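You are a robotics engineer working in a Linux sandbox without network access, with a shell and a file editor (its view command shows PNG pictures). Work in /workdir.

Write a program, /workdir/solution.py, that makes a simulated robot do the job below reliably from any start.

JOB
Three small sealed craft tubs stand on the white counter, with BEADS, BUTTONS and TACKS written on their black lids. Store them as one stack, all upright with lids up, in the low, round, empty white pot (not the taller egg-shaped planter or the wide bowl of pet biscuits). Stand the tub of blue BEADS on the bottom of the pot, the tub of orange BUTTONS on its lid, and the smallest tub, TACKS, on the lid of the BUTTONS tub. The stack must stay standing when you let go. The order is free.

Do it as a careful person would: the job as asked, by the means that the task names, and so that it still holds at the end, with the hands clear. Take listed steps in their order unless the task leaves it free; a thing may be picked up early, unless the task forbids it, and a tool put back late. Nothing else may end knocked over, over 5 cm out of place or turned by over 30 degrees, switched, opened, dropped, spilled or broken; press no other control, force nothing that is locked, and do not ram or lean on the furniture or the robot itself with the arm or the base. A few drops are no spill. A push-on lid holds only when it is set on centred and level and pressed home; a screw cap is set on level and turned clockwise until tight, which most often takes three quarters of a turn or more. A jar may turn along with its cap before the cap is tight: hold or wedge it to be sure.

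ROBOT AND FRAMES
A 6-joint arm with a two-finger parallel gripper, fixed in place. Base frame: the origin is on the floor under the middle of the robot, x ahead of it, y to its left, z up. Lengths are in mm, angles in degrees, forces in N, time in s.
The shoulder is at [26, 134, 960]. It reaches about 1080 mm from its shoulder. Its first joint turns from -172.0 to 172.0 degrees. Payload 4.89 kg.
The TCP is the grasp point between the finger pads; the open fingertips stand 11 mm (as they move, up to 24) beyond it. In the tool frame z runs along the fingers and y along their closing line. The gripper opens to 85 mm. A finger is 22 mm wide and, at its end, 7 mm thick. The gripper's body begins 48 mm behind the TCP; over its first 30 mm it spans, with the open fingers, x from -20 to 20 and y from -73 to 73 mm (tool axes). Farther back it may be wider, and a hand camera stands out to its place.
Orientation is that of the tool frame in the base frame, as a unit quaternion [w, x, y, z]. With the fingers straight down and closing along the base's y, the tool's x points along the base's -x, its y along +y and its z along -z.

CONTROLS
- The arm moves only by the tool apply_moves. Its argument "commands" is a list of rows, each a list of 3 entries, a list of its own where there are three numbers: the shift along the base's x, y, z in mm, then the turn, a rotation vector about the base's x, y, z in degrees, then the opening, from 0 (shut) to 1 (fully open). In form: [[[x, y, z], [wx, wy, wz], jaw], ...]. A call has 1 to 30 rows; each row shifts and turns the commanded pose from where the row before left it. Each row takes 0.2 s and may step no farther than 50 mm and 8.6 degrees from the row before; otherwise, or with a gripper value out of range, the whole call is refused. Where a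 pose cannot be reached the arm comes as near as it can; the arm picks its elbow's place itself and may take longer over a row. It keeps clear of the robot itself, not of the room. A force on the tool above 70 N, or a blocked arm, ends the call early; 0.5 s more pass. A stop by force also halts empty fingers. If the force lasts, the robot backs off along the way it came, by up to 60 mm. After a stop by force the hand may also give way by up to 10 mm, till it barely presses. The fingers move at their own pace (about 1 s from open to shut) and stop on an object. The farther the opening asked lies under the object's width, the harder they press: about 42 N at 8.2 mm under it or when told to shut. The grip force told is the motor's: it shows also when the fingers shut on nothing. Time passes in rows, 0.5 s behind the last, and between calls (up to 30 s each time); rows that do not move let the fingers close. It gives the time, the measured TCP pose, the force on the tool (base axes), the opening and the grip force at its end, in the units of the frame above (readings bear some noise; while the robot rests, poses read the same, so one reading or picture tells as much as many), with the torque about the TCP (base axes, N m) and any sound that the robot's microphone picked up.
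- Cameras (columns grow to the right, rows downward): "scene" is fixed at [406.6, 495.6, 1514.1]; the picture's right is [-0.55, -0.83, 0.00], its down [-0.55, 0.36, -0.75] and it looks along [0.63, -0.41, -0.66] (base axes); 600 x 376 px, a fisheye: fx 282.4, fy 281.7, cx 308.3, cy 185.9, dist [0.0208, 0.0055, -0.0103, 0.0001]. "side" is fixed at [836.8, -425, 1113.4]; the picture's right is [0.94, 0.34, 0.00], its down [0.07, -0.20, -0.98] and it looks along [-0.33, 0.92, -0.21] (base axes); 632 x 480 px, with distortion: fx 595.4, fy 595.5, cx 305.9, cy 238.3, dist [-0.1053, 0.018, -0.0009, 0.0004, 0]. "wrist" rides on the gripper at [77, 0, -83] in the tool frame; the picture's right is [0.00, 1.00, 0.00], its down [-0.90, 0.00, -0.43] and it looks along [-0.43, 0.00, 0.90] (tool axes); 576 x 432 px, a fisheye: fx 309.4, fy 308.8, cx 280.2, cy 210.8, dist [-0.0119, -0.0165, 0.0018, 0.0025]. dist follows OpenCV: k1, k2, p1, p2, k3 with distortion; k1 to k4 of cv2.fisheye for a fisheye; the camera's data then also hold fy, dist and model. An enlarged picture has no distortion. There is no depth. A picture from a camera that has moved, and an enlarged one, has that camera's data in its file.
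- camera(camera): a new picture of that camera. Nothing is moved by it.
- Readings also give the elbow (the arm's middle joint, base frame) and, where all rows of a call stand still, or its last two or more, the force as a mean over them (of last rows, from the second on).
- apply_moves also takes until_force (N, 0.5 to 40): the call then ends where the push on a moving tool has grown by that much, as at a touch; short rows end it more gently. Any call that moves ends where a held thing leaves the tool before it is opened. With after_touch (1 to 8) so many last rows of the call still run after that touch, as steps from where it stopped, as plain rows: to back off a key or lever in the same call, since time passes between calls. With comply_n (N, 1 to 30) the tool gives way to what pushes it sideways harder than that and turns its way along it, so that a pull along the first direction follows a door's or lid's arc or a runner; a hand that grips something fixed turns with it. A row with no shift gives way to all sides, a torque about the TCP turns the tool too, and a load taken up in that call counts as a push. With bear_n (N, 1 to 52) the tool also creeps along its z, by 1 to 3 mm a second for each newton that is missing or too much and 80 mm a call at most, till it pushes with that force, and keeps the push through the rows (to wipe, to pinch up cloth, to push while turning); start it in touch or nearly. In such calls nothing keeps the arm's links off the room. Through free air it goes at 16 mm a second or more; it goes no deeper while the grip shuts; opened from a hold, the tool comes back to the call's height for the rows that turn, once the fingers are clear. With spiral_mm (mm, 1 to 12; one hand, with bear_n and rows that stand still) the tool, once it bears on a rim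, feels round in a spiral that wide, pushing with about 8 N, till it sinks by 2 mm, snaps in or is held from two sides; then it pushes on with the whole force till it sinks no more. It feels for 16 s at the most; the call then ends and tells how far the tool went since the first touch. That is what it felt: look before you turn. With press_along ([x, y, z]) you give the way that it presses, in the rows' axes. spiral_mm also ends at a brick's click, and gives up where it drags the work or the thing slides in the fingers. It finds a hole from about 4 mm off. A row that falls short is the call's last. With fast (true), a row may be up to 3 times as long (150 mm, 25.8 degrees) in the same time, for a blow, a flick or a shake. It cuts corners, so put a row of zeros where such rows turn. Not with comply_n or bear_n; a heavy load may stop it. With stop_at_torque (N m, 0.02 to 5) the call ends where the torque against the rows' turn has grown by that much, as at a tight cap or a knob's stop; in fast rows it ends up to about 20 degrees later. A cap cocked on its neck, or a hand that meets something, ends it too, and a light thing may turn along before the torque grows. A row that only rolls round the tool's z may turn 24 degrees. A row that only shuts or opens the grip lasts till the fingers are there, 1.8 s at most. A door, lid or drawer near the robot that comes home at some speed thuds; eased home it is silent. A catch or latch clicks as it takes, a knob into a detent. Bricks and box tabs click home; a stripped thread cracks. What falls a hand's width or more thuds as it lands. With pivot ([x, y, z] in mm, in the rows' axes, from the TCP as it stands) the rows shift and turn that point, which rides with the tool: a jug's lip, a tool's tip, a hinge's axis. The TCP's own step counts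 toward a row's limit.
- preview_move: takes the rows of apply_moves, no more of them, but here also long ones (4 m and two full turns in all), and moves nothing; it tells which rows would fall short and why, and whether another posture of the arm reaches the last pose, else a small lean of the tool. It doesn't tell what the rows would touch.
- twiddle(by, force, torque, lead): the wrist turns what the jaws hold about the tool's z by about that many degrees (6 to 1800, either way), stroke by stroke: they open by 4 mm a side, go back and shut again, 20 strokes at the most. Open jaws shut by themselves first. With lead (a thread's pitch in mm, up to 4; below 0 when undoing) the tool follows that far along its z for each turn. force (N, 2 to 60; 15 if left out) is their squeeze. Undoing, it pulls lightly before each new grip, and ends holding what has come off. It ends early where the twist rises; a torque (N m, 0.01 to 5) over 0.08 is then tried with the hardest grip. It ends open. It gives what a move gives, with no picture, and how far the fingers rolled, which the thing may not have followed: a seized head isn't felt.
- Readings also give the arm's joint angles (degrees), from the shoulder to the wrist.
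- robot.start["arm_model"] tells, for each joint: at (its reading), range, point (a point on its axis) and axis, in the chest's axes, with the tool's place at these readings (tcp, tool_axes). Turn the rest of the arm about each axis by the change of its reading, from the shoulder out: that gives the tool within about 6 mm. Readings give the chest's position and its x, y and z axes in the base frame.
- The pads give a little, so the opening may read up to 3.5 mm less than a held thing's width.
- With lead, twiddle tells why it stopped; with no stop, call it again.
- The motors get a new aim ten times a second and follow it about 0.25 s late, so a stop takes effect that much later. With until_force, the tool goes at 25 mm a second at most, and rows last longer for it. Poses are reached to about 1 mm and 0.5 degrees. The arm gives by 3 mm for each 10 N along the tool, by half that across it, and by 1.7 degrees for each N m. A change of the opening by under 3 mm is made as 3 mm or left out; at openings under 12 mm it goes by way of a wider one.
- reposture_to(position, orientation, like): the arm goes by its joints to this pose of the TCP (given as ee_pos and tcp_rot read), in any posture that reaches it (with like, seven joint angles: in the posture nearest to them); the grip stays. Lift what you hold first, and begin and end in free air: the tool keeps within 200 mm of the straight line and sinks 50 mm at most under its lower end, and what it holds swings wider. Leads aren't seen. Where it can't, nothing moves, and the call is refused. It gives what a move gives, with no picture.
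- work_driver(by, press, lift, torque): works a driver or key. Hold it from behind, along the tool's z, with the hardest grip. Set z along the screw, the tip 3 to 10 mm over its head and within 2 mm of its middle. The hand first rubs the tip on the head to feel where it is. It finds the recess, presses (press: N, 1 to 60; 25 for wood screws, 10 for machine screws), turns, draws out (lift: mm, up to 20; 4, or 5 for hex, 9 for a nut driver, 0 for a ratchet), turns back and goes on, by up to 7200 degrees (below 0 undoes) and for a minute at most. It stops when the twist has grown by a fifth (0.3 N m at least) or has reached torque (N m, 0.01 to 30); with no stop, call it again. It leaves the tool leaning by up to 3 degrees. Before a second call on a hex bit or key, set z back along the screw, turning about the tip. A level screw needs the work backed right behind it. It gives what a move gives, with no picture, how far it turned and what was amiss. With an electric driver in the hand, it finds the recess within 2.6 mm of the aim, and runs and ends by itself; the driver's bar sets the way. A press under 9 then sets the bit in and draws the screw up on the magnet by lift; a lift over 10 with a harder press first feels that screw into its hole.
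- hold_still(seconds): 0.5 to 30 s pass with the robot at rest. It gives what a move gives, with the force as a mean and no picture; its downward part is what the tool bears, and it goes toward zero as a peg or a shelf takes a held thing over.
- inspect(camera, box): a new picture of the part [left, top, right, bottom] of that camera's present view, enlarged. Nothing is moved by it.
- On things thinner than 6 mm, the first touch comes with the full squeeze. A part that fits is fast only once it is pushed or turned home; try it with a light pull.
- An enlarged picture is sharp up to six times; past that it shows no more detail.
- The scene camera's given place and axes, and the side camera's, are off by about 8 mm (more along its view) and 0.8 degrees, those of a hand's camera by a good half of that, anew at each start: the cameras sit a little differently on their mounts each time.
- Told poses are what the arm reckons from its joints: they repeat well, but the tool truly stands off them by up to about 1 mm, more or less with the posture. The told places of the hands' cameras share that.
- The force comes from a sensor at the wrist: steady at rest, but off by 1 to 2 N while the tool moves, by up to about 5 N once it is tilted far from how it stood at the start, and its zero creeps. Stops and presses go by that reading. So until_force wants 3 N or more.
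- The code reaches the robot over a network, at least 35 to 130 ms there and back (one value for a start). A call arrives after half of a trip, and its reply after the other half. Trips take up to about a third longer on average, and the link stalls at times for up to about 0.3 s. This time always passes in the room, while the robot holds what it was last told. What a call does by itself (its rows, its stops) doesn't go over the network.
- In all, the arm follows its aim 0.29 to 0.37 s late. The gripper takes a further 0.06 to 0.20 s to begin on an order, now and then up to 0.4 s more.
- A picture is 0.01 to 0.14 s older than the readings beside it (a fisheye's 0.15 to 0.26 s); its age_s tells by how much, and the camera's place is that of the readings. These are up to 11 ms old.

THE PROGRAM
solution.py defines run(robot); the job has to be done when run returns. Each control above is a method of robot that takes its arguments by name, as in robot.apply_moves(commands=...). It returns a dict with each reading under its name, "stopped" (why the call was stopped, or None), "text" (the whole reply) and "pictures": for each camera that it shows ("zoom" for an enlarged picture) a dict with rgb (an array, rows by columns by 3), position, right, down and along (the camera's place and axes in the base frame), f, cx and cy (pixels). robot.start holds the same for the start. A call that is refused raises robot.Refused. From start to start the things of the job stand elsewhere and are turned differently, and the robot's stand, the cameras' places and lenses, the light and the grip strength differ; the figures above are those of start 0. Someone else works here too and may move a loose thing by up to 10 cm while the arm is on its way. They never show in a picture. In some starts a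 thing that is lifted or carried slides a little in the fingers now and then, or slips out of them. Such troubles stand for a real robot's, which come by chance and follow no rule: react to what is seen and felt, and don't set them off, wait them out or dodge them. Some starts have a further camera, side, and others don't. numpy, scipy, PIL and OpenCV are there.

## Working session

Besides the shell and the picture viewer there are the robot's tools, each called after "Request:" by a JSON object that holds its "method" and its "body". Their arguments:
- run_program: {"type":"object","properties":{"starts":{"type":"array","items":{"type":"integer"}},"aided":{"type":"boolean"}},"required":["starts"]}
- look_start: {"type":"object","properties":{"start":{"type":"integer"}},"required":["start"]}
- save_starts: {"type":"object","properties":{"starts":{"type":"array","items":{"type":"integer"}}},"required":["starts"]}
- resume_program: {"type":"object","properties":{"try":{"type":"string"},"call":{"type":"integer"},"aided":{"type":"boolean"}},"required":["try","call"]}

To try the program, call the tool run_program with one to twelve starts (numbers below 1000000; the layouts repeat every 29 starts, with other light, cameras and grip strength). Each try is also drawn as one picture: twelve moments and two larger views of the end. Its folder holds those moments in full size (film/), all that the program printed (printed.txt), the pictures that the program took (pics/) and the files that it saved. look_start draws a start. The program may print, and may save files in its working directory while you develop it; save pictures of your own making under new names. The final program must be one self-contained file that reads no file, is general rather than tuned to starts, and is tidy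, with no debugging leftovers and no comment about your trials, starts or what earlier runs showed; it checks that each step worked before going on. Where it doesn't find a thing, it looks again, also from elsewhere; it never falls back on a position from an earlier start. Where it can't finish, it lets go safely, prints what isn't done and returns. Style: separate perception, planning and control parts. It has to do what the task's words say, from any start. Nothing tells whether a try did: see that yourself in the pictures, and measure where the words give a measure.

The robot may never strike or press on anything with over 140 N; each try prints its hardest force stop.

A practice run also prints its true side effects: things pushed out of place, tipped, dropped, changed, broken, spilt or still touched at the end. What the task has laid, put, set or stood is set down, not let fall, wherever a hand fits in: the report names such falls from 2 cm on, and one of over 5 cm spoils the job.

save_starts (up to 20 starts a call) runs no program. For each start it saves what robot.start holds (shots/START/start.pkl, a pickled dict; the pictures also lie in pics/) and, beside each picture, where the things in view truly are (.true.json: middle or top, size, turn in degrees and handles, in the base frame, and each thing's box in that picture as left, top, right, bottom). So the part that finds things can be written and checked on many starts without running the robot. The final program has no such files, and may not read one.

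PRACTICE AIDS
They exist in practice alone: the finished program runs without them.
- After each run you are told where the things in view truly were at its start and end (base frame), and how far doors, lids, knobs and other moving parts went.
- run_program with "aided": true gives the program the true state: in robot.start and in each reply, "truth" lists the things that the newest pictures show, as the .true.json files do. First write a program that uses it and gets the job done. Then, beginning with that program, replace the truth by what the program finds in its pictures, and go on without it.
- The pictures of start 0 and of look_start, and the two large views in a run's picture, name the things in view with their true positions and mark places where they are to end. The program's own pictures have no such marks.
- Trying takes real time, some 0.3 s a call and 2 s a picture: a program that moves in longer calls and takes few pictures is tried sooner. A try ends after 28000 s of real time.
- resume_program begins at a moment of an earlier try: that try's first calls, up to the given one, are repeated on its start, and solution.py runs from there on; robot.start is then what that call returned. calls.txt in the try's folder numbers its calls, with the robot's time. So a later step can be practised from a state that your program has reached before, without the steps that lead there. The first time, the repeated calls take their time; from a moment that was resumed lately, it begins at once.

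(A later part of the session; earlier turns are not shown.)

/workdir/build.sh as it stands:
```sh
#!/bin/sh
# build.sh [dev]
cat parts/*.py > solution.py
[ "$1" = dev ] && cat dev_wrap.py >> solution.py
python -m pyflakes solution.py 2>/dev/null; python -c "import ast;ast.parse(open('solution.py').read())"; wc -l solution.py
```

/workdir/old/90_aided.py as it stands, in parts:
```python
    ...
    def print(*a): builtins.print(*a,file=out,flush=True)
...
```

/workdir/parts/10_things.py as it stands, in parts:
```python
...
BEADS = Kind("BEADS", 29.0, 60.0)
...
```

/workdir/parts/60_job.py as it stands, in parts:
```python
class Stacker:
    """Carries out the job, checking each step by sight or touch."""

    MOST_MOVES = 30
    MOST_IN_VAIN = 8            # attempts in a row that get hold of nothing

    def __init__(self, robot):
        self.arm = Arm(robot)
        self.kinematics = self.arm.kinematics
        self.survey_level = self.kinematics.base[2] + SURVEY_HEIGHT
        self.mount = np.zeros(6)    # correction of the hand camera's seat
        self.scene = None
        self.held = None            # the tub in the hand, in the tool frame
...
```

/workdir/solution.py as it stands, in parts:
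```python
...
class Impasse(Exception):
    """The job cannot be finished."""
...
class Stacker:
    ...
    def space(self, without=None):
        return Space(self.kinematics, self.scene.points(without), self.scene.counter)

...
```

```bash
cd /workdir && cat parts/20_view.py parts/22_lids.py parts/24_scene.py
```

```text
# --------------------------------------------------------------------------------------------
# Perception
# --------------------------------------------------------------------------------------------


class View:
    """A picture of the hand camera, with the hand's state when it was taken."""

    def __init__(self, picture, tcp, axes, opening, mount):
        self.rgb = np.asarray(picture["rgb"], np.float32)
        self.grey = self.rgb.mean(2)
        self.focal = np.array([picture["f"], picture.get("fy", picture["f"])])
        self.middle = np.array([picture["cx"], picture["cy"]])
        self.told_position = np.array(picture["position"], float)
        self.told_axes = np.array([picture["right"], picture["down"], picture["along"]], float).T
        self.tcp, self.tool, self.opening = tcp, axes, opening
        self.angles = np.linspace(0, 1.45, 400)
        self.radii = self._lens(picture)
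        self.remount(mount)
        rows, columns = np.indices(self.grey.shape)
        self.pixels = np.dstack([columns, rows]).astype(float)
        self.open_sight = self._open_sight()
        self.white = float(np.percentile(self.grey[self.open_sight], 90))

    def _lens(self, picture):
        """Distance from the picture's middle, in focal lengths, at each angle off the axis."""
        k = picture.get("dist", np.zeros(4))
        if picture.get("model") == "fisheye":
            return self.angles * np.polyval([k[3], k[2], k[1], k[0], 1], self.angles ** 2)
        slope = np.tan(self.angles)
        return np.maximum.accumulate(slope * np.polyval([k[1], k[0], 1], slope ** 2))

    def _open_sight(self):
        """Mask of the pixels that show neither the hand nor the lens's dark corners."""
        rays = self.rays(self.pixels)
        hidden = rays @ self.axes[:, 2] < np.cos(np.radians(55))
        origin, rays = self.tool.T @ (self.position - self.tcp), rays @ self.tool
        half, tip = self.opening / 2, fingertip_reach(self.opening)
        for x in (-11, 0, 11):
            run = (x - origin[0]) / np.minimum(rays[..., 0], -1e-6)
            y, z = np.abs(origin[1] + run * rays[..., 1]), origin[2] + run * rays[..., 2]
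            hidden |= (z < tip + 5) & (y > half - 3) & (y < half + 19)
            hidden |= (z < tip - 33) & (y > np.interp(z, [-72, tip - 42], [11, half]))
            hidden |= z < -43
        return ~hidden

    def hide(self, points):
        """Takes the outline of a thing in the foreground out of the open sight."""
        cover = np.zeros(self.grey.shape, np.uint8)
        cv2.fillConvexPoly(cover, cv2.convexHull(self.project(points).astype(np.int32)), 1)
        self.open_sight &= cv2.dilate(cover, np.ones((11, 11), np.uint8)) == 0

    def depth_in_outline(self, points, pixels):
        """How far pixels lie inside (above 0) or outside the outline of some points."""
        hull = cv2.convexHull(self.project(points).astype(np.float32))
        return np.array([cv2.pointPolygonTest(hull, (u, v), True) for u, v in pixels.tolist()])

    def remount(self, mount):
        """Applies a correction (shift, turn) of the camera's seat, in the camera's own axes."""
        self.position = self.told_position + self.told_axes @ mount[:3]
        self.axes = self.told_axes @ Rotation.from_rotvec(mount[3:], degrees=True).as_matrix()

    def project(self, points):
        local = (np.asarray(points, float) - self.position) @ self.axes
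        off_axis = np.hypot(local[..., 0], local[..., 1]) + 1e-9
        radius = np.interp(np.arctan2(off_axis, local[..., 2]), self.angles, self.radii)
        return local[..., :2] * (radius / off_axis)[..., None] * self.focal + self.middle

    def rays(self, pixels):
        flat = (np.asarray(pixels, float) - self.middle) / self.focal
        radius = np.linalg.norm(flat, axis=-1, keepdims=True) + 1e-9
        angle = np.interp(radius, self.radii, self.angles)
        return np.concatenate([flat / radius * np.sin(angle), np.cos(angle)], -1) @ self.axes.T

    def on_level(self, pixels, height):
        rays = self.rays(pixels)
        return self.position + rays * (height - self.position[2]) / np.minimum(rays[..., 2:], -1e-3)

    @staticmethod
    def sample(image, pixels):
        """Values of an image at pixels of any array shape; 0 outside the picture."""
        flat = np.asarray(pixels, np.float32).reshape(-1, 2)
        block = np.resize(flat, (len(flat) // 1024 + 1, 1024, 2))
        values = cv2.remap(np.asarray(image, np.float32), block, None, cv2.INTER_LINEAR)
        values = values.reshape(-1, *image.shape[2:])[:len(flat)]
        return values.reshape(np.shape(pixels)[:-1] + image.shape[2:])

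    def sees(self, pixels):
        return self.sample(self.open_sight, pixels) > 0.99


def find_labels(view):
    """Pixel middles and half lengths of light words that are enclosed by a black ground."""
    grey, white = cv2.GaussianBlur(view.grey, (0, 0), 0.6), view.white
    found = []
    for level in (0.3, 0.4, 0.5, 0.62):
        _, islands, stats, _ = cv2.connectedComponentsWithStats(
            (grey > level * white).astype(np.uint8), connectivity=4)
        ink = (stats[:, cv2.CC_STAT_AREA] < 2500)[islands] & (islands > 0)
        words = cv2.morphologyEx(ink.astype(np.uint8), cv2.MORPH_CLOSE, np.ones((7, 7), np.uint8))
        words, _ = ndimage.label(words, np.ones((3, 3)))
        for index, box in enumerate(ndimage.find_objects(words), 1):
            box = tuple(slice(max(part.start - 4, 0), part.stop + 4) for part in box)
            word = words[box] == index
            if word.sum() < 8 or not view.open_sight[box][word].all():
                continue
            distance = ndimage.distance_transform_edt(~word)
            ground = np.median(view.rgb[box][(distance > 1) & (distance <= 2.5)], 0)
            letters = view.rgb[box][word].mean(0)
            spread = np.sqrt(np.linalg.eigvalsh(np.cov(view.pixels[box][word].T) + 0.1 * np.eye(2)))
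            bar_like = spread[1] > 1.3 * spread[0] and word.sum() > 9 * spread.prod()
            if (bar_like and ground.mean() < 0.42 * white and np.ptp(ground) < 0.1 * white
                    and np.ptp(letters) < 0.25 * letters.max()
                    and grey[box][word].max() > ground.mean() + 0.15 * white):
                weights = np.maximum(grey[box] - ground.mean(), 0) * (distance <= 1.5)
                middle = np.average(view.pixels[box].reshape(-1, 2), 0, weights.ravel())
                found.append((middle, np.sqrt(3) * spread[1]))
    kept = []
    for middle, length in sorted(found, key=lambda label: -label[1]):
        if all(np.linalg.norm(middle - other) > 1.2 * size for other, size in kept):
            kept.append((middle, length))
    return kept


def outline_samples(pixels, count):
    """Evenly spread points on the convex hull of some pixels, with their outward normals."""
    hull = cv2.convexHull(pixels.astype(np.float32))[:, 0].astype(float)
    sides = np.roll(hull, -1, 0) - hull
    run = np.r_[0, np.cumsum(np.linalg.norm(sides, axis=1))]
    marks = (np.arange(count) + 0.5) / count * run[-1]
    side = np.searchsorted(run, marks) - 1
    points = hull[side] + unit(sides[side]) * (marks - run[side])[:, None]
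    normals = unit(sides[side] @ [[0, -1], [1, 0]])
    return points, normals * np.sign(((points - hull.mean(0)) * normals).sum(1))[:, None]


def rising_edges(image, points, normals, reach, darkest):
    """The best dark-to-light step along each normal: its pixel and its steepness."""
    steps = np.arange(-reach - 3, reach + 3.01, 0.5)
    levels = View.sample(image, points[:, None] + steps[:, None] * normals[:, None])
    slopes = ndimage.gaussian_filter1d(levels, 1.6, axis=1, order=1)[:, 5:-5] * 2
    peaks = (slopes[:, 1:-1] >= slopes[:, :-2]) & (slopes[:, 1:-1] > slopes[:, 2:])
    peaks &= np.minimum(levels[:, 1:-11], levels[:, 3:-9]) < darkest[:, None]
    best = np.where(peaks, slopes[:, 1:-1], 0).argmax(1)
    rows = np.arange(len(points))
    before, at, after = (slopes[rows, best + k] for k in range(3))
    fine = np.clip(0.5 * (after - before) / np.maximum(2 * at - before - after, 1e-6), -1, 1)
    edges = points + (steps[best + 6] + 0.5 * fine)[:, None] * normals
    return edges, np.where(peaks[rows, best], at, 0)


def behind_body(view, tub, pixels):
    """Which pixels of its lid a tub's own body hides, as it does when seen from its base."""
    if (view.position - tub.top) @ tub.axis > -10:
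        return np.zeros(len(pixels), bool)
    return view.depth_in_outline(tub.body_rims(), pixels) > -1


def fit_lid(views, tub, freedoms, reaches=(5.0, 2.5, 1.5)):
    """Fits a tub to the outline of its black lid.

    Each row of `freedoms` is a motion of about the size to be expected.  Returns the tub and the
    share of the outline in sight that bears it out.
    """
    freedoms = np.atleast_2d(freedoms)
    amounts = np.zeros(len(freedoms))
    scales = [view.focal[0] / np.linalg.norm(tub.top - view.position) for view in views]
    unlettered = [cv2.morphologyEx(view.grey, cv2.MORPH_OPEN, cv2.getStructuringElement(
        cv2.MORPH_ELLIPSE, (2 * int(1.6 * scale) + 1,) * 2)) for view, scale in zip(views, scales)]
    for reach in reaches:
        now, evidence, in_sight = tub.moved(amounts @ freedoms), [], 0
        for view, scale, image in zip(views, scales, unlettered):
            points, normals = outline_samples(view.project(now.lid_rims()), 64)
            seen = view.sees(points + 3 * normals) & ~behind_body(view, now, points)
            if seen.sum() < 16:
                continue
            inside = view.sample(image, points - 3 * scale * normals)
            black = np.maximum(inside, np.percentile(inside[seen], 40)).clip(0, 0.45 * view.white)
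            edges, slopes = rising_edges(image, points, normals, max(reach * scale, 2.0),
                                         1.3 * black + 8)
            good = seen & (slopes > 1.2)
            evidence.append((view, normals[good], (edges * normals).sum(1)[good],
                             max(0.5, 0.3 * scale)))
            in_sight += seen.sum()
        if sum(len(item[1]) for item in evidence) < 10:
            return tub, 0.0

        def misfits(values):
            rims = tub.moved(values @ freedoms).lid_rims()
            return np.concatenate([((view.project(rims) @ normals.T).max(0) - offsets) / noise
                                   for view, normals, offsets, noise in evidence])

        amounts = least_squares(lambda values: np.r_[misfits(values), values], amounts,
                                loss="cauchy" if reach < 4 else "soft_l1").x
    return tub.moved(amounts @ freedoms), float((np.abs(misfits(amounts)) < 2.2).sum() / in_sight)


def shifts(level, height, turn=0.0):
    """Freedoms of a tub that may be shifted and turned about the vertical, but not tilted."""
    freedoms = np.diag([level, level, height, 0, 0, turn])
    return freedoms[freedoms.any(1)]


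def fit_held(view, tub):
    """Where a tub sits between the fingers, which it may have slid down; None if unclear."""
    if not tub.lying and unit(view.position - tub.top) @ tub.axis < 0.15:
        return None         # the lid is seen edge on
    fits = [fit_lid([view], tub.shifted(-slide * UP), shifts(0.4, 3), (2.5, 1.5))
            for slide in (0, 3, 6, 9, 12, 15)]
    best = max(support for _, support in fits)
    return next(fit for fit, support in fits if support > best - 0.1) if best > 0.4 else None


def find_near(view, tub, slack):
    """The tub as the view shows it within `slack` of where it is expected, or None."""
    labels = [view.on_level(pixel, tub.top[2]) for pixel, _ in find_labels(view)]
    seeds = sorted([tub.top, *labels], key=lambda seed: level_distance(seed, tub.top))
    fits = [fit_lid([view], tub.shifted(seed - tub.top), shifts(4, 2, 3 * tub.lying))
            for seed in seeds if level_distance(seed, tub.top) < slack]
    best, support = max(fits, key=lambda fit: fit[1])
    near = level_distance(best.top, tub.top) < slack and abs(best.top[2] - tub.top[2]) < 5
    return best if support > 0.55 and near else None


def meeting_point(origins, rays):
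    """The point nearest to all the rays."""
    across = np.eye(3) - rays[:, :, None] * rays[:, None, :]
    pulls = np.einsum("nij,nj->i", across, origins)
    return np.linalg.solve(across.sum(0) + 1e-9 * np.eye(3), pulls)


def label_tracks(views, tolerance):
    """Groups the labels of several views into points in space: (point, [(view, pixel), ...])."""
    marks = [(number, pixel, length) for number, view in enumerate(views)
             for pixel, length in find_labels(view)]
    if len(marks) < 3:
        return []
    numbers = np.array([mark[0] for mark in marks])
    lengths = np.array([mark[2] / views[mark[0]].focal[0] for mark in marks])
    origins = np.array([views[number].position for number in numbers])
    rays = np.array([views[number].rays(pixel) for number, pixel, _ in marks])

    def backers(point):
        ranges = ((point - origins) * rays).sum(1)
        misses = np.linalg.norm(origins + ranges[:, None] * rays - point, axis=1)
        sizes = ranges * lengths
        fits = np.flatnonzero((misses < tolerance) & (sizes > 6) & (sizes < 32))
        fits = fits[np.argsort(misses[fits])]
        return fits[np.unique(numbers[fits], return_index=True)[1]]

    groups = [backers(meeting_point(origins[[a, b]], rays[[a, b]]))
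              for a in range(len(marks)) for b in range(a)
              if numbers[a] != numbers[b] and rays[a] @ rays[b] < 0.99]
    tracks, taken = [], set()
    for group in sorted(groups, key=len, reverse=True):
        if len(group) >= 3 and not taken & set(group):
            point = meeting_point(origins[group], rays[group])
            group = [k for k in backers(point) if k not in taken]
            if len(group) >= 3:
                taken |= set(group)
                tracks.append((meeting_point(origins[group], rays[group]),
                               [(views[numbers[k]], marks[k][1]) for k in group]))
    return tracks


def calibrate_mount(views):
    """The correction of the camera's seat under which all sightings of the labels agree."""
    expected = np.array([3.0, 3.0, 4.0, 0.4, 0.4, 0.4])
    mount = np.zeros(6)
    for tolerance in (12.0, 4.0):
        tracks = label_tracks(views, tolerance)

        def misfits(values):
            for view in views:
                view.remount(values[:6] * expected)
            errors = [(view.project(point) - pixel) / 0.35
                      for point, (_, sightings) in zip(values[6:].reshape(-1, 3), tracks)
                      for view, pixel in sightings]
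            return np.r_[np.ravel(errors), values[:6]]

        values = np.r_[mount, np.ravel([point for point, _ in tracks])]
        values = least_squares(misfits, values, loss="soft_l1").x
        values = least_squares(misfits, values, loss="cauchy", f_scale=2.0).x
        misfits(values)
        mount = values[:6]
    return mount * expected


def find_lids(views, tolerance=4.0, needed=0.7):
    """Each labelled round black lid, as an upright tub of each kind that it could belong to."""
    tubs = []
    for point, sightings in label_tracks(views, tolerance):
        showing = [view for view, _ in sightings]
        for kind in STACK:
            tub, support = fit_lid(showing, Tub(kind, point), shifts(2, 0))
            if support > needed:
                tubs.append(tub)
    return tubs


def counter_height(tubs):
    """The lowest level on which the most kinds of tub would have their bases."""
    groups = [[tub for tub in tubs if abs(tub.foot[2] - other.foot[2]) < 4] for other in tubs]
    best = max(groups, key=lambda group: (len({tub.kind for tub in group}), -group[0].foot[2]))
    return float(np.mean([tub.foot[2] for tub in best]))


class Grid:
    """Square cells over a level region."""

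    def __init__(self, low, high, cell):
        self.cell = cell
        self.xy = np.dstack(np.meshgrid(np.arange(low[0], high[0], cell),
                                        np.arange(low[1], high[1], cell)))

    def at(self, height):
        return np.dstack([self.xy, np.full(self.xy.shape[:2], float(height))])

    def peak(self, votes):
        """The place of the highest vote, finer than a cell, and that vote."""
        best = np.unravel_index(votes.argmax(), votes.shape)
        close = level_distance(self.xy, self.xy[best]) < 2.5 * self.cell
        weights = np.maximum(votes - 0.75 * votes[best], 0)[close] + 1e-9
        return np.average(self.xy[close], 0, weights), float(votes[best])

    def warp(self, view, height, image=None):
        """The view laid on the level at `height`, and the mask of the cells it shows."""
        coarse = view.project(self.at(height)[::4, ::4]).astype(np.float32)
        rows, columns = np.indices(self.xy.shape[:2], np.float32) / 4
        pixels = cv2.remap(coarse, columns, rows, cv2.INTER_LINEAR, borderValue=(-1e4, -1e4))
        laid = cv2.remap(view.grey if image is None else image, pixels, None, cv2.INTER_LINEAR)
        seen = cv2.remap(view.open_sight.astype(np.uint8), pixels, None, cv2.INTER_NEAREST)
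        return laid, seen


def ring_votes(views, grid, radius, height):
    """For each cell, how well the views show a ring round it that is darker inside."""
    span = int((radius + 8) / grid.cell)
    spokes = np.dstack(np.meshgrid(*[np.arange(-span, span + 1)] * 2)) * grid.cell
    band = np.exp(-0.5 * ((np.linalg.norm(spokes, axis=2) - radius) / 1.5) ** 2)
    band = (band / band.sum()).astype(np.float32)
    outward = (unit(spokes) * band[..., None]).astype(np.float32)
    votes, weights = 0.0, 0.0
    for view in views:
        laid, seen = grid.warp(view, height)
        seen = cv2.erode(seen, np.ones((5, 5), np.uint8)).astype(np.float32)
        slope = np.dstack(np.gradient(cv2.GaussianBlur(laid, (0, 0), 0.8), grid.cell)[::-1])
        slope *= (seen / (np.linalg.norm(slope, axis=2) + 2.0))[..., None]
        votes = votes + sum(cv2.filter2D(slope[..., k], -1, outward[..., k]) for k in (0, 1))
        weights = weights + cv2.filter2D(seen, -1, band)
    return votes / np.maximum(weights, min(2.5, 0.6 * len(views)))


def find_vessel(views, vessel, middle, span, counter, needed=0.48):
    """Where a vessel stands within `span` of a point, going by its mouth, or None."""
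    reach = span + vessel.mouth_radius + 10
    grid = Grid(middle - reach, middle + reach, 2.0)
    place, vote = grid.peak(ring_votes(views, grid, vessel.mouth_radius, counter + vessel.height))
    return np.r_[place, counter] if vote > needed else None


def find_roll(views, middle, span, counter):
    """Where the roll of paper towels stands, going by its two upright flanks, or None."""
    grid = Grid(middle - span, middle + span, 3.0)
    turns, slopes = np.arange(-180, 180, 0.2), np.radians(np.arange(-88, -10, 0.25))
    rays = direction(turns) * np.cos(slopes)[:, None, None] + np.sin(slopes)[:, None, None] * UP
    votes, weights = 0.0, 0.0
    for view in views:
        pixels = view.project(view.position + rays)
        seen = cv2.erode(view.sees(pixels).astype(np.uint8), np.ones((5, 15), np.uint8))
        rise, run = np.gradient(view.sample(cv2.GaussianBlur(view.grey, (0, 0), 0.8), pixels))
        rise, run = (rise / 0.25) ** 2, (run / 0.2 / np.cos(slopes)[:, None]) ** 2
        upright = np.cumsum(seen * (run - rise) / (run + rise + 36), 0)
        seen = np.cumsum(seen, 0, float)
        away = np.maximum(level_distance(grid.xy, view.position), ROLL_RADIUS + 1)
        tangent = np.sqrt(away ** 2 - ROLL_RADIUS ** 2)
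        low, high = (np.searchsorted(slopes[:-1], np.arctan2(z - view.position[2], tangent))
                     for z in (counter + 15, counter + ROLL_HEIGHT - 8))
        for side in (-1, 1):
            turn = bearing(grid.xy - view.position[:2]) + \
                side * np.degrees(np.arcsin(ROLL_RADIUS / away))
            column = np.rint((turn + 180) / 0.2).astype(int) % len(turns)
            length = np.maximum(high - low, 20)
            votes = votes + (upright[high, column] - upright[low, column]) / length
            weights = weights + (seen[high, column] - seen[low, column]) / length
    place, vote = grid.peak(votes / np.maximum(weights, 0.5 * len(views)))
    return np.r_[place, counter] if vote > 0.5 else None


def find_raised(views, middle, span, counter):
    """Points above the counter at which the views agree on a pattern (a plane sweep)."""
    grid = Grid(middle - span, middle + span, 3.0)
    heights = np.arange(-12, 220, 5.0)
    grey_and_hue = np.array([[1 / 3, 1 / 3, 1 / 3], [-1, 0, 1]], np.float32).T
    images = [cv2.GaussianBlur(view.rgb, (0, 0), 0.8) @ grey_and_hue for view in views]
    scores = []
    for level in counter + heights:
        total, own, count = 0.0, 0.0, 0.0
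        for view, image in zip(views, images):
            laid, seen = grid.warp(view, level, image)
            steep = level_distance(grid.xy, view.position) < 1.4 * (view.position[2] - level)
            seen = cv2.erode(seen, np.ones((9, 9), np.uint8)) * steep.astype(np.float32)
            detail = laid - cv2.GaussianBlur(laid, (0, 0), 2.0)
            detail *= (seen / np.sqrt(cv2.blur((detail ** 2).sum(2), (5, 5)) + 8))[..., None]
            total, own, count = total + detail, own + detail ** 2, count + seen
        scores.append(cv2.blur((total ** 2 - own).sum(2), (5, 5)) /
                      np.maximum(cv2.blur(count * (count - 1), (5, 5)), 20))
    scores = np.array(scores)
    peaks = (scores >= ndimage.maximum_filter1d(scores, 5, axis=0)) & \
        (scores > np.maximum(0.42, 0.8 * scores.max(0)))
    tops = np.where(peaks, heights[:, None, None], 0).max(0)
    tops = np.minimum(tops, ndimage.rank_filter(tops, -14, size=7))     # drops lone specks
    return np.c_[grid.xy[tops > 6], counter + tops[tops > 6]]


def place_tubs(lids, counter, pot):
    """Picks, for each kind, the lid that stands on the counter or at its level in the pot."""
    tubs = {}
    for tub in lids:
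        if level_distance(tub.top, pot) > POT.mouth_radius:
            if abs(tub.foot[2] - counter) < 4.5:
                tubs.setdefault(tub.kind, tub)
        elif abs(tub.foot[2] - seat_level(tub.kind, counter)) < 4.5:
            for kind in STACK[:STACK.index(tub.kind) + 1]:
                tubs[kind] = Tub(kind, np.r_[tub.top[:2], seat_level(kind, counter) + kind.height])
    return tubs


def lid_contrast(views, tub):
    """How much more of the lid's visible surface than of the body's shows black."""
    spokes = unit(tub.ring(0, 0, 18) - tub.top)
    face = np.vstack([tub.ring(0, inset, 18) for inset in (4, 12)])
    parts = ((np.vstack([face, tub.ring(5, 1, 18)]), np.vstack([0 * face + tub.axis, spokes])),
             (tub.ring(tub.kind.height / 2, 2, 18), spokes))
    shares = []
    for points, normals in parts:
        black = []
        for view in views:
            pixels = view.project(points[(unit(view.position - points) * normals).sum(1) > 0.15])
            black.extend(view.sample(view.grey, pixels[view.sees(pixels)]) < 0.45 * view.white)
        shares.append(np.mean(black) if black else 0.0)
    return shares[0] - shares[1]


def body_support(views, tub):
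    """The share of the body's outline along which the views show an edge."""
    edges = []
    for view in views:
        points, normals = outline_samples(view.project(tub.body_rims()), 48)
        clear = view.sees(points) & (view.depth_in_outline(tub.lid_rims(), points) < -4)
        across = points[:, None] + np.arange(-2, 3)[:, None] * normals[:, None]
        steps = np.ptp(view.sample(view.rgb, across), axis=1).max(1)
        edges.extend(steps[clear] > 0.05 * view.white)
    return np.mean(edges) if edges else 0.0


def find_lying(views, kind, middle, counter, others):
    """A tub on its side on the counter, going by the black rim of its lid, or None."""
    grid, radius = Grid(middle - 500, middle + 500, 2.0), kind.radius - 1
    black, count = 0, 0
    for view in views:
        laid, seen = grid.warp(view, counter + 2 * radius - 4)
        black, count = black + seen * (laid < 0.45 * view.white), count + seen
    patches, number = ndimage.label((black > 0.8 * count) & (count >= 4))
    best, best_score = None, 2.3
    for cells in (grid.xy[patches == index + 1] for index in range(number)):
        rim = np.r_[cells.mean(0), counter + radius]
        if not 8 < len(cells) < 300 or any(level_distance(rim, tub.top) < 30 for tub in others):
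            continue
        way = max(direction(np.arange(24) * 15),
                  key=lambda axis: lid_contrast(views, Tub(kind, rim + 5 * axis, axis)))
        for axis in (way, -way):
            tub, support = fit_lid(views, Tub(kind, rim + 5 * axis, axis), shifts(4, 1, 8),
                                   (7.0, 5.0, 2.5, 1.5))
            score = support + lid_contrast(views, tub) + body_support(views, tub)
            if score > best_score and abs(tub.foot[2] - counter) < 3.5:
                best, best_score = tub, score
    return best


def with_toppled(upright, views, middle, counter):
    """The upright tubs, and those of the others that are seen lying."""
    tubs = dict(upright)
    for kind in STACK:
        tub = tubs.get(kind) or find_lying(views, kind, middle, counter, tubs.values())
        if tub is not None:
            tubs[kind] = tub
    return tubs


def find_fixtures(views, middle, counter):
    """The places of the two tall, plain things that a plane sweep misses, by their outlines."""
    places = {PLANTER.outline: find_vessel(views, PLANTER, middle, 550, counter, 0.6),
              ROLL_OUTLINE: find_roll(views, middle, 650, counter)}
    return {outline: place for outline, place in places.items() if place is not None}


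def map_scene(views, counter, pot, tubs, fixtures):
    """Adds what is merely in the way to the things that have been recognised."""
    places = np.array([pot] + [tub.middle for tub in tubs.values()])
    tops = find_raised(views, (places.min(0) + places.max(0)) / 2,
                       np.ptp(places, axis=0).max() / 2 + 220, counter)
    for place in (pot, *fixtures.values()):
        tops = tops[level_distance(tops, place) > 100]
    for tub in tubs.values():
        tops = tops[level_distance(tops, tub.middle) > tub.kind.radius + (28 if tub.lying else 14)]
    columns = [tops[tops[:, 2] - depth > counter] - depth * UP for depth in range(0, 220, 8)]
    return Scene(counter, pot, tubs, fixtures, np.vstack(columns))
```

```bash
cd /workdir && cp solution.py old/solution_016.py && cp -r parts old/parts_016 && sed -i 's/MOST_IN_VAIN = 8 /MOST_IN_VAIN = 8 /' parts/60_job.py && ./build.sh dev && echo "Stacker.MOST_IN_VAIN = 1" >> solution.py; ls runs/016_start108 runs/016_start108/pics | head -30; cat t_lab.py | head -40; cat t24.py
```

```text
1417 solution.py
runs/016_start108:
calls.txt
film
film.png
pics
printed.txt
solution.py

runs/016_start108/pics:
000_scene.json
000_scene.png
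000_side.json
000_side.png
000_wrist.json
000_wrist.png
005_wrist.json
005_wrist.png
008_wrist.json
008_wrist.png
012_wrist.json
012_wrist.png
015_wrist.json
015_wrist.png
019_wrist.json
019_wrist.png
023_wrist.json
023_wrist.png
026_wrist.json
026_wrist.png
030_wrist.json
import sys,glob,pickle,time,numpy as np,cv2
exec(''.join(open(f).read() for f in sorted(glob.glob('parts/[0-4]*.py'))))
np.set_printoptions(precision=1,suppress=True,linewidth=170)
TUBS={'bead pot':BEADS,'button pot':BUTTONS,'tack pot':TACKS}
def views_of(d,tags=None,mount=np.zeros(6)):
    log=pickle.load(open(d+'/log.pkl','rb')); out=[]; T={}
    for i,e in enumerate(log):
        T=dict(T); T.update({t['name']:t for t in e['truth'] or [] if 'centre' in t})
        if tags and e['tag'].split()[0] not in tags: continue
        v=View(e['pic'],e['p'],e['R'],e['width'],mount); v.tag=e['tag']; v.T=T; v.i=i; out.append(v)
    return out
RUNS=sorted(glob.glob('runs/00[56]_*'))
if __name__=='__main__':
  for d in RUNS:
    V=views_of(d,['first','survey','hover','near','aim','placed']); T=[v for v in V if v.tag=='survey'][-1].T
    hit=miss=fp=0; ms=[]
    for v in V:
        L=find_labels(v); TT=T if v.tag in('first','survey') else v.T; used=set()
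        for n,k in TUBS.items():
            if n not in TT: continue
            p=np.array(TT[n]['centre'])+[0,0,k.height/2]; uv=v.project(p)
            dd=[np.linalg.norm(l[0]-uv) for l in L]; tol=14*309/np.linalg.norm(p-v.position)+3
            if dd and min(dd)<tol: hit+=1; used.add(int(np.argmin(dd)))
            elif v.sees(uv) and v.tag in('first','survey'): miss+=1; ms.append((v.i,n[:3],int(np.linalg.norm(p-v.position))))
            elif v.sees(uv) and n in v.tag and 'aim' not in v.tag: ms.append((v.i,v.tag))
        fp+=len(L)-len(used)
    print(d,hit,miss,fp,ms)
def survey_of(d):
    try: M=pickle.load(open('mounts7.pkl','rb'))
    except Exception: M={}
    if d not in M:
        V=views_of(d,['first','survey']); calibrate_mount(V,label_tracks(V,12)); M[d]=calibrate_mount(V,label_tracks(V,4)); pickle.dump(M,open('mounts7.pkl','wb'))
    return views_of(d,['first','survey'],M[d])
R7=sorted(glob.glob('runs/007_*'))

def anchor(T,p):
    ref={'round planter':((689,478),-45),'key fob':((757,85),-65),'bag of glass beads':((884,14),-25)}
    for k,(q,y) in ref.items():
        if k in T:
            R=Rotation.from_euler('z',T[k]['yaw']-y,degrees=True)
from t23 import *
for d in sys.argv[1:]:
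    log=pickle.load(open(d+'/log.pkl','rb'))
    for V in last_surveys(d):
        V=V[-7:]; T=V[-1].T
        for n,k in TUBS.items():
            if n in T and T[n]['tilt']>80:
                C.clear(); c=np.array(T[n]['centre']); t0=time.time(); r=find_lying(V,k,np.r_[(c[:2]+T['glazed pot']['centre'][:2])/2,770],769.,[])
                near=[(round(s,2),round(x,2),int(bearing(t.axis))) for t,s,x,_ in C if level_distance(t.top,c)<50]
                far=max([s+x for t,s,x,_ in C if level_distance(t.top,c)>=50 and abs(t.foot[2]-769)<3.5]+[0])
                print(d[5:],k.name,None if r is None else r.middle-c,near,'false',round(far,2),round(time.time()-t0,1))
```

Request:
{"method": "resume_program", "body": {"try": "016_start108", "call": 56, "aided": true}}

```text
start 108: the program ran to its end; ended at 185 s after 60 calls; force stops 0; side effects: pot beads blue tipped; picture: runs/017_start108/film.png
truly, at the start (base frame, mm): bead pot middle [926.0, 367.0, 800.0], turned 102.0 degrees; glazed pot top [512.0, 470.0, 775.0], turned -45.0 degrees; button pot middle [799.0, 222.0, 795.0], turned -26.0 degrees; tack pot middle [985.0, 144.0, 790.0], turned 6.0 degrees; key fob middle [757.0, 156.0, 776.0], turned -65.0 degrees; bag of glass beads middle [884.0, 85.0, 820.0], turned -25.0 degrees
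truly, at the end (base frame, mm): bead pot middle [939.0, 307.0, 798.0], turned 23.0 degrees; glazed pot top [512.0, 470.0, 775.0], turned -45.0 degrees; button pot middle [799.0, 222.0, 795.0], turned -26.0 degrees; tack pot middle [985.0, 144.0, 790.0], turned 6.0 degrees; bag of glass beads middle [884.0, 85.0, 820.0], turned -25.0 degrees; key fob middle [757.0, 156.0, 776.0], turned -65.0 degrees
truly, parts that move: cookie box lid turns from 0 (shut) to 110 (open) degrees: -0 at the start, -0 to -0 on the way, -0 at the end
Trying again: there is no room to take BEADS.
Not done, or not confirmed: stacking BEADS, BUTTONS, TACKS in the pot (there is no room to take BEADS).
```

```bash
cd /workdir && cat runs/017_start108/detail.txt; python - <<'E'
import json,glob
fs=sorted(glob.glob('runs/016_start108/pics/*wrist.png'))
print(fs[10:20])
E
cat mont.py
```

```text
  86.0 survey ()
 104.1    find_lids -> (BEA[797.  219.  832.9], BUT[797.  219.  832.9], TAC[979.9 141.4 822.8])
 132.8    calibrate_mount -> [ 4.2 -3.1 10.  -0.  -0.   0.3]
 132.8    find_lids -> (BEA[799.4 223.8 820. ], BUT[799.4 223.8 820. ], TAC[985.1 145.8 810.4])
 132.8    counter_height -> 770.20
 132.8    find_vessel -> [513.3 470.1 770.2]
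 132.8    place_tubs -> (BUT[799.4 223.8 820. ], TAC[985.1 145.8 810.4])
 132.8    find_lying -> BEA[952.2 281.2 796.6]ax[0.4, -0.92, 0.0]
 132.8    find_vessel -> [690.2 547.9 770.2]
 132.8    find_roll -> [1087.6  299.1  770.2]
 132.8 store (BEADS)
 132.8 pick (BEADS)
 132.8    plan_grasp -> (None, 78.00, -inf)
 132.8 !! pick Trouble('there is no room to take BEADS') [ 721.1  361.7 1200.2  -72.8   22.1] 85.3
 132.8 !! store Trouble('there is no room to take BEADS') [ 721.1  361.7 1200.2  -72.8   22.1] 85.3
 132.8 survey ()
 174.1    find_lids -> (BEA[799.6 224.  819.3], BUT[799.6 224.  819.3], TAC[985.7 145.8 809.5])
 174.1    find_vessel -> [514.3 470.6 770.2]
 174.1    place_tubs -> (BUT[799.6 224.  819.3], TAC[985.7 145.8 809.5])
 174.1    find_lying -> BEA[952.4 281.4 796.5]ax[0.41, -0.91, 0.0]
 174.1    find_vessel -> [690.5 548.1 770.2]
 174.1    find_roll -> [1089.3  299.4  770.2]
 174.1 store (BEADS)
 174.1 pick (BEADS)
 174.1    plan_grasp -> (None, 78.00, -inf)
 174.1 !! pick Trouble('there is no room to take BEADS') [ 792.1   50.1 1199.8  109.    22. ] 85.3
 174.1 !! store Trouble('there is no room to take BEADS') [ 792.1   50.1 1199.8  109.    22. ] 85.3
['runs/016_start108/pics/037_wrist.png', 'runs/016_start108/pics/041_wrist.png', 'runs/016_start108/pics/044_wrist.png', 'runs/016_start108/pics/051_wrist.png', 'runs/016_start108/pics/054_wrist.png', 'runs/016_start108/pics/062_wrist.png', 'runs/016_start108/pics/072_wrist.png', 'runs/016_start108/pics/075_wrist.png', 'runs/016_start108/pics/079_wrist.png', 'runs/016_start108/pics/082_wrist.png']
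import pickle, sys, numpy as np, cv2
cam=sys.argv[1]; a,b=int(sys.argv[2]),int(sys.argv[3])
ims=[]
for s in range(a,b):
    d=pickle.load(open(f'shots/{s}/start.pkl','rb'))
    im=d['pictures'][cam]['rgb'][:,:,::-1].copy()
    cv2.putText(im,str(s),(10,30),0,1,(0,0,255),2)
    ims.append(im)
while len(ims)%3: ims.append(np.zeros_like(ims[0]))
cv2.imwrite(f'pics/m_{cam}_{a}.png',np.vstack([np.hstack(ims[i:i+3]) for i in range(0,len(ims),3)]))
```

```bash
cd /workdir && python - <<'E'
import cv2,numpy as np
fs=['044','051','054','062']
import glob
print(sorted(glob.glob('runs/016_start108/pics/*wrist.png'))[:22])
ims=[cv2.imread(f'runs/016_start108/pics/{f}_wrist.png') for f in fs]
cv2.imwrite('pics/s108.png',np.vstack([np.hstack(ims[:2]),np.hstack(ims[2:])]))
E
```

```text
['runs/016_start108/pics/000_wrist.png', 'runs/016_start108/pics/005_wrist.png', 'runs/016_start108/pics/008_wrist.png', 'runs/016_start108/pics/012_wrist.png', 'runs/016_start108/pics/015_wrist.png', 'runs/016_start108/pics/019_wrist.png', 'runs/016_start108/pics/023_wrist.png', 'runs/016_start108/pics/026_wrist.png', 'runs/016_start108/pics/030_wrist.png', 'runs/016_start108/pics/033_wrist.png', 'runs/016_start108/pics/037_wrist.png', 'runs/016_start108/pics/041_wrist.png', 'runs/016_start108/pics/044_wrist.png', 'runs/016_start108/pics/051_wrist.png', 'runs/016_start108/pics/054_wrist.png', 'runs/016_start108/pics/062_wrist.png', 'runs/016_start108/pics/072_wrist.png', 'runs/016_start108/pics/075_wrist.png', 'runs/016_start108/pics/079_wrist.png', 'runs/016_start108/pics/082_wrist.png', 'runs/016_start108/pics/086_wrist.png', 'runs/016_start108/pics/089_wrist.png']
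```

View /workdir/pics/s108.png

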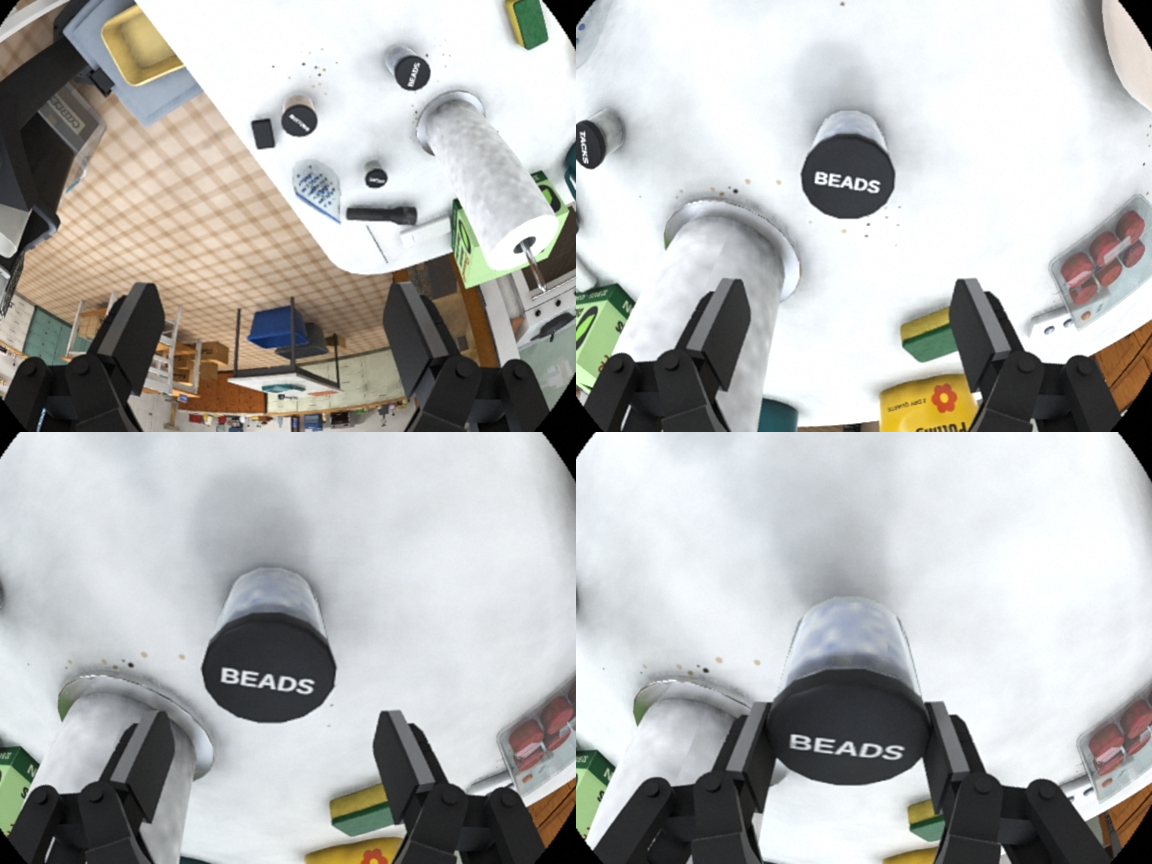

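```bash
cd /workdir
cat runs/016_start101/printed.txt; sed -n 36,75p runs/016_start101/calls.txt; cat sub.py; cat dev_topple.py
```

```text
Trying again: there is no free way.
BEADS, BUTTONS and TACKS stand as one stack in the pot.
36 44.8 s hold_still
37 44.8 s camera
38 53.5 s apply_moves
39 54.5 s apply_moves
40 55.5 s apply_moves
41 56.6 s apply_moves
42 57.5 s apply_moves
43 59.2 s apply_moves
44 60.2 s hold_still
45 60.3 s camera
46 62.6 s apply_moves
47 63.6 s hold_still
48 63.7 s camera
49 66.0 s apply_moves
50 67.1 s hold_still
51 67.2 s camera
52 69.3 s apply_moves
53 70.4 s hold_still
54 70.4 s camera
55 73.0 s apply_moves
56 74.0 s hold_still
57 74.2 s camera
58 76.9 s apply_moves
59 78.0 s hold_still
60 78.0 s camera
61 80.4 s apply_moves
62 81.4 s hold_still
63 81.5 s camera
64 87.0 s apply_moves
65 87.9 s apply_moves
66 93.0 s apply_moves
67 94.1 s hold_still
68 94.1 s camera
69 95.9 s apply_moves
70 97.0 s hold_still
71 97.0 s camera
72 99.4 s apply_moves
73 101.6 s apply_moves
74 102.5 s apply_moves
75 104.0 s apply_moves
def sub(f,a,b):
    f='/workdir/parts/'+f; s=open(f).read(); assert s.count(a)==1,(f,s.count(a),a); open(f,'w').write(s.replace(a,b))
def cut(f,a,b,new):
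    f='/workdir/parts/'+f; s=open(f).read(); i=s.index(a); j=s.index(b,i) if b else len(s); open(f,'w').write(s[:i]+new+s[j:])


_srun = Stacker.run
def _topple_run(s):
    global upright_grasps
    rng = np.random.default_rng(int(abs(s.arm.position.sum()) * 100))
    kind = (BEADS, TACKS)[rng.integers(2)]
    plain = upright_grasps
    def slanted(*a):
        poses, costs = plain(*a); return poses, 3 * np.abs(np.abs(poses[:, 4]) - 39)
    for _ in range(3):
        s.survey()
        if s.scene.tubs[kind].lying: break
        upright_grasps = slanted
        try:
            s.pick(kind)
            space = s.space(kind); base = s.arm.pose; az = s.kinematics.azimuth(base)
            C = np.array([[base[0], base[1], s.scene.counter + 45, az + t, base[4] - 88 * np.sign(base[4])] for t in range(-150, 151, 10)])
            C = C[s.kinematics.reachable(C) & s.kinematics.reachable(shifted(C, 60 * UP)) & (space.clearance(C, 85, load_balls(s.held)) > 12)]
            if not len(C): print('drill: none'); break
            g = C[rng.integers(len(C))]
            s.travel(shifted(g, 50 * UP)); s.arm.follow([g], step=8, until_force=4); s.held = None; s.arm.set_opening(85); s.rise(80); break
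        except Trouble as e: print('drill', e)
    upright_grasps = plain
    _srun(s)
Stacker.run = _topple_run
```

View /workdir/runs/016_start101/film.png

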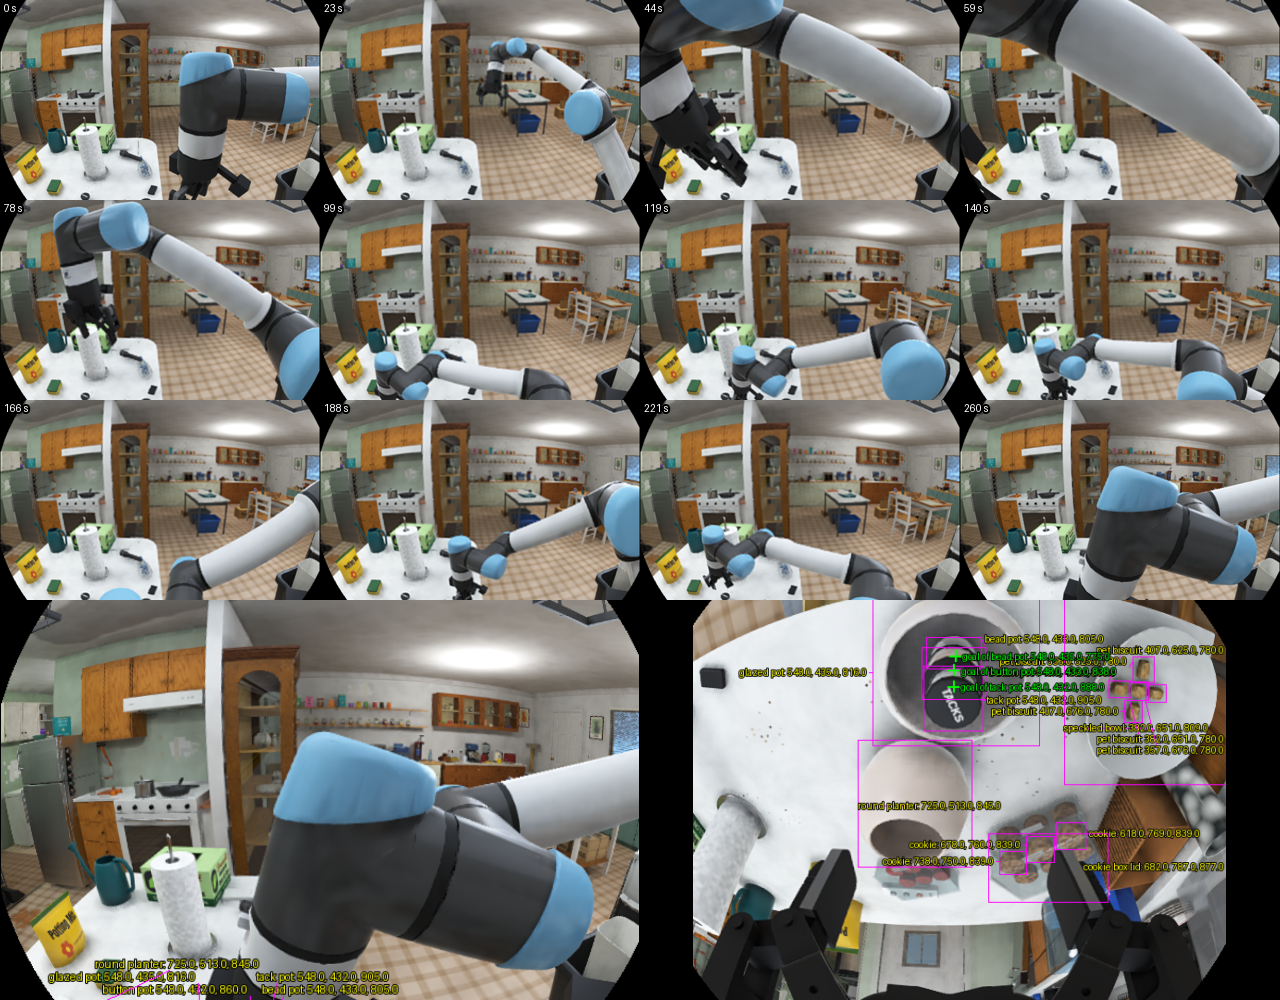

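```bash
cd /workdir && ./build.sh dev && cat >> solution.py <<'E'
_pr = plan_route
def plan_route(space, start, goal, opening, load=None, margin=30.0):
    r = _pr(space, start, goal, opening, load, margin)
    if r is None:
        pickle.dump((space.tree.data, space.counter, space.kinematics.__dict__, start, goal, opening, load), open('route.pkl', 'wb'))
        raise Impasse('debug')
    return r
E
```

```text
1417 solution.py
```

Request:
{"method": "run_program", "body": {"starts": [101], "aided": true}}

```text
start 101: the program ran to its end; ended at 289 s after 203 calls; force stops 0; side effects: none; picture: runs/018_start101/film.png
truly, at the start (base frame, mm): bead pot middle [906.0, 504.0, 800.0], turned -148.0 degrees; glazed pot top [548.0, 435.0, 775.0], turned -45.0 degrees; button pot middle [730.0, 226.0, 795.0], turned 76.0 degrees; tack pot middle [957.0, 410.0, 790.0], turned 27.0 degrees; glazed pot middle [548.0, 435.0, 816.0], turned -45.0 degrees; round planter middle [725.0, 513.0, 845.0], turned -45.0 degrees
truly, at the end (base frame, mm): bead pot middle [549.0, 434.0, 805.0], turned 94.0 degrees; glazed pot top [548.0, 435.0, 775.0], turned -45.0 degrees; button pot middle [550.0, 434.0, 860.0], turned 149.0 degrees; tack pot middle [549.0, 434.0, 905.0], turned 43.0 degrees; glazed pot middle [548.0, 435.0, 816.0], turned -45.0 degrees; round planter middle [725.0, 513.0, 845.0], turned -45.0 degrees; pet biscuit middle [407.0, 625.0, 780.0], turned -45.0 degrees; speckled bowl middle [382.0, 651.0, 809.0], turned -45.0 degrees; pet biscuit middle [356.0, 625.0, 780.0], turned -135.0 degrees; pet biscuit middle [382.0, 651.0, 780.0], turned -45.0 degrees; pet biscuit middle [407.0, 676.0, 780.0], turned 45.0 degrees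; cookie middle [618.0, 769.0, 839.0], turned -45.0 degrees; cookie middle [678.0, 760.0, 839.0], turned 55.0 degrees; cookie box lid middle [682.0, 787.0, 877.0], turned to -0.0 degrees (shut 0.0, open 110.0); pet biscuit middle [357.0, 676.0, 780.0], turned 135.0 degrees; cookie middle [738.0, 750.0, 839.0], turned 155.0 degrees
truly, parts that move: cookie box lid turns from 0 (shut) to 110 (open) degrees: -0 at the start, -0 to -0 on the way, -0 at the end; remote down button slides from 0 (shut) to 3 (open) mm: -0 at the start, -0 to -0 on the way, -0 at the end; remote up button slides from 0 (shut) to 3 (open) mm: -0 at the start, -0 to -0 on the way, -0 at the end; litter bin lid turns from 0 (shut) to 80 (open) degrees: -0 at the start, -0 to -0 on the way, -0 at the end; litter bin clasp turns from 0 (shut) to 80 (open) degrees: -0 at the start, -0 to -0 on the way, -0 at the end
Trying again: BEADS is not where it was.
BEADS, BUTTONS and TACKS stand as one stack in the pot.
```

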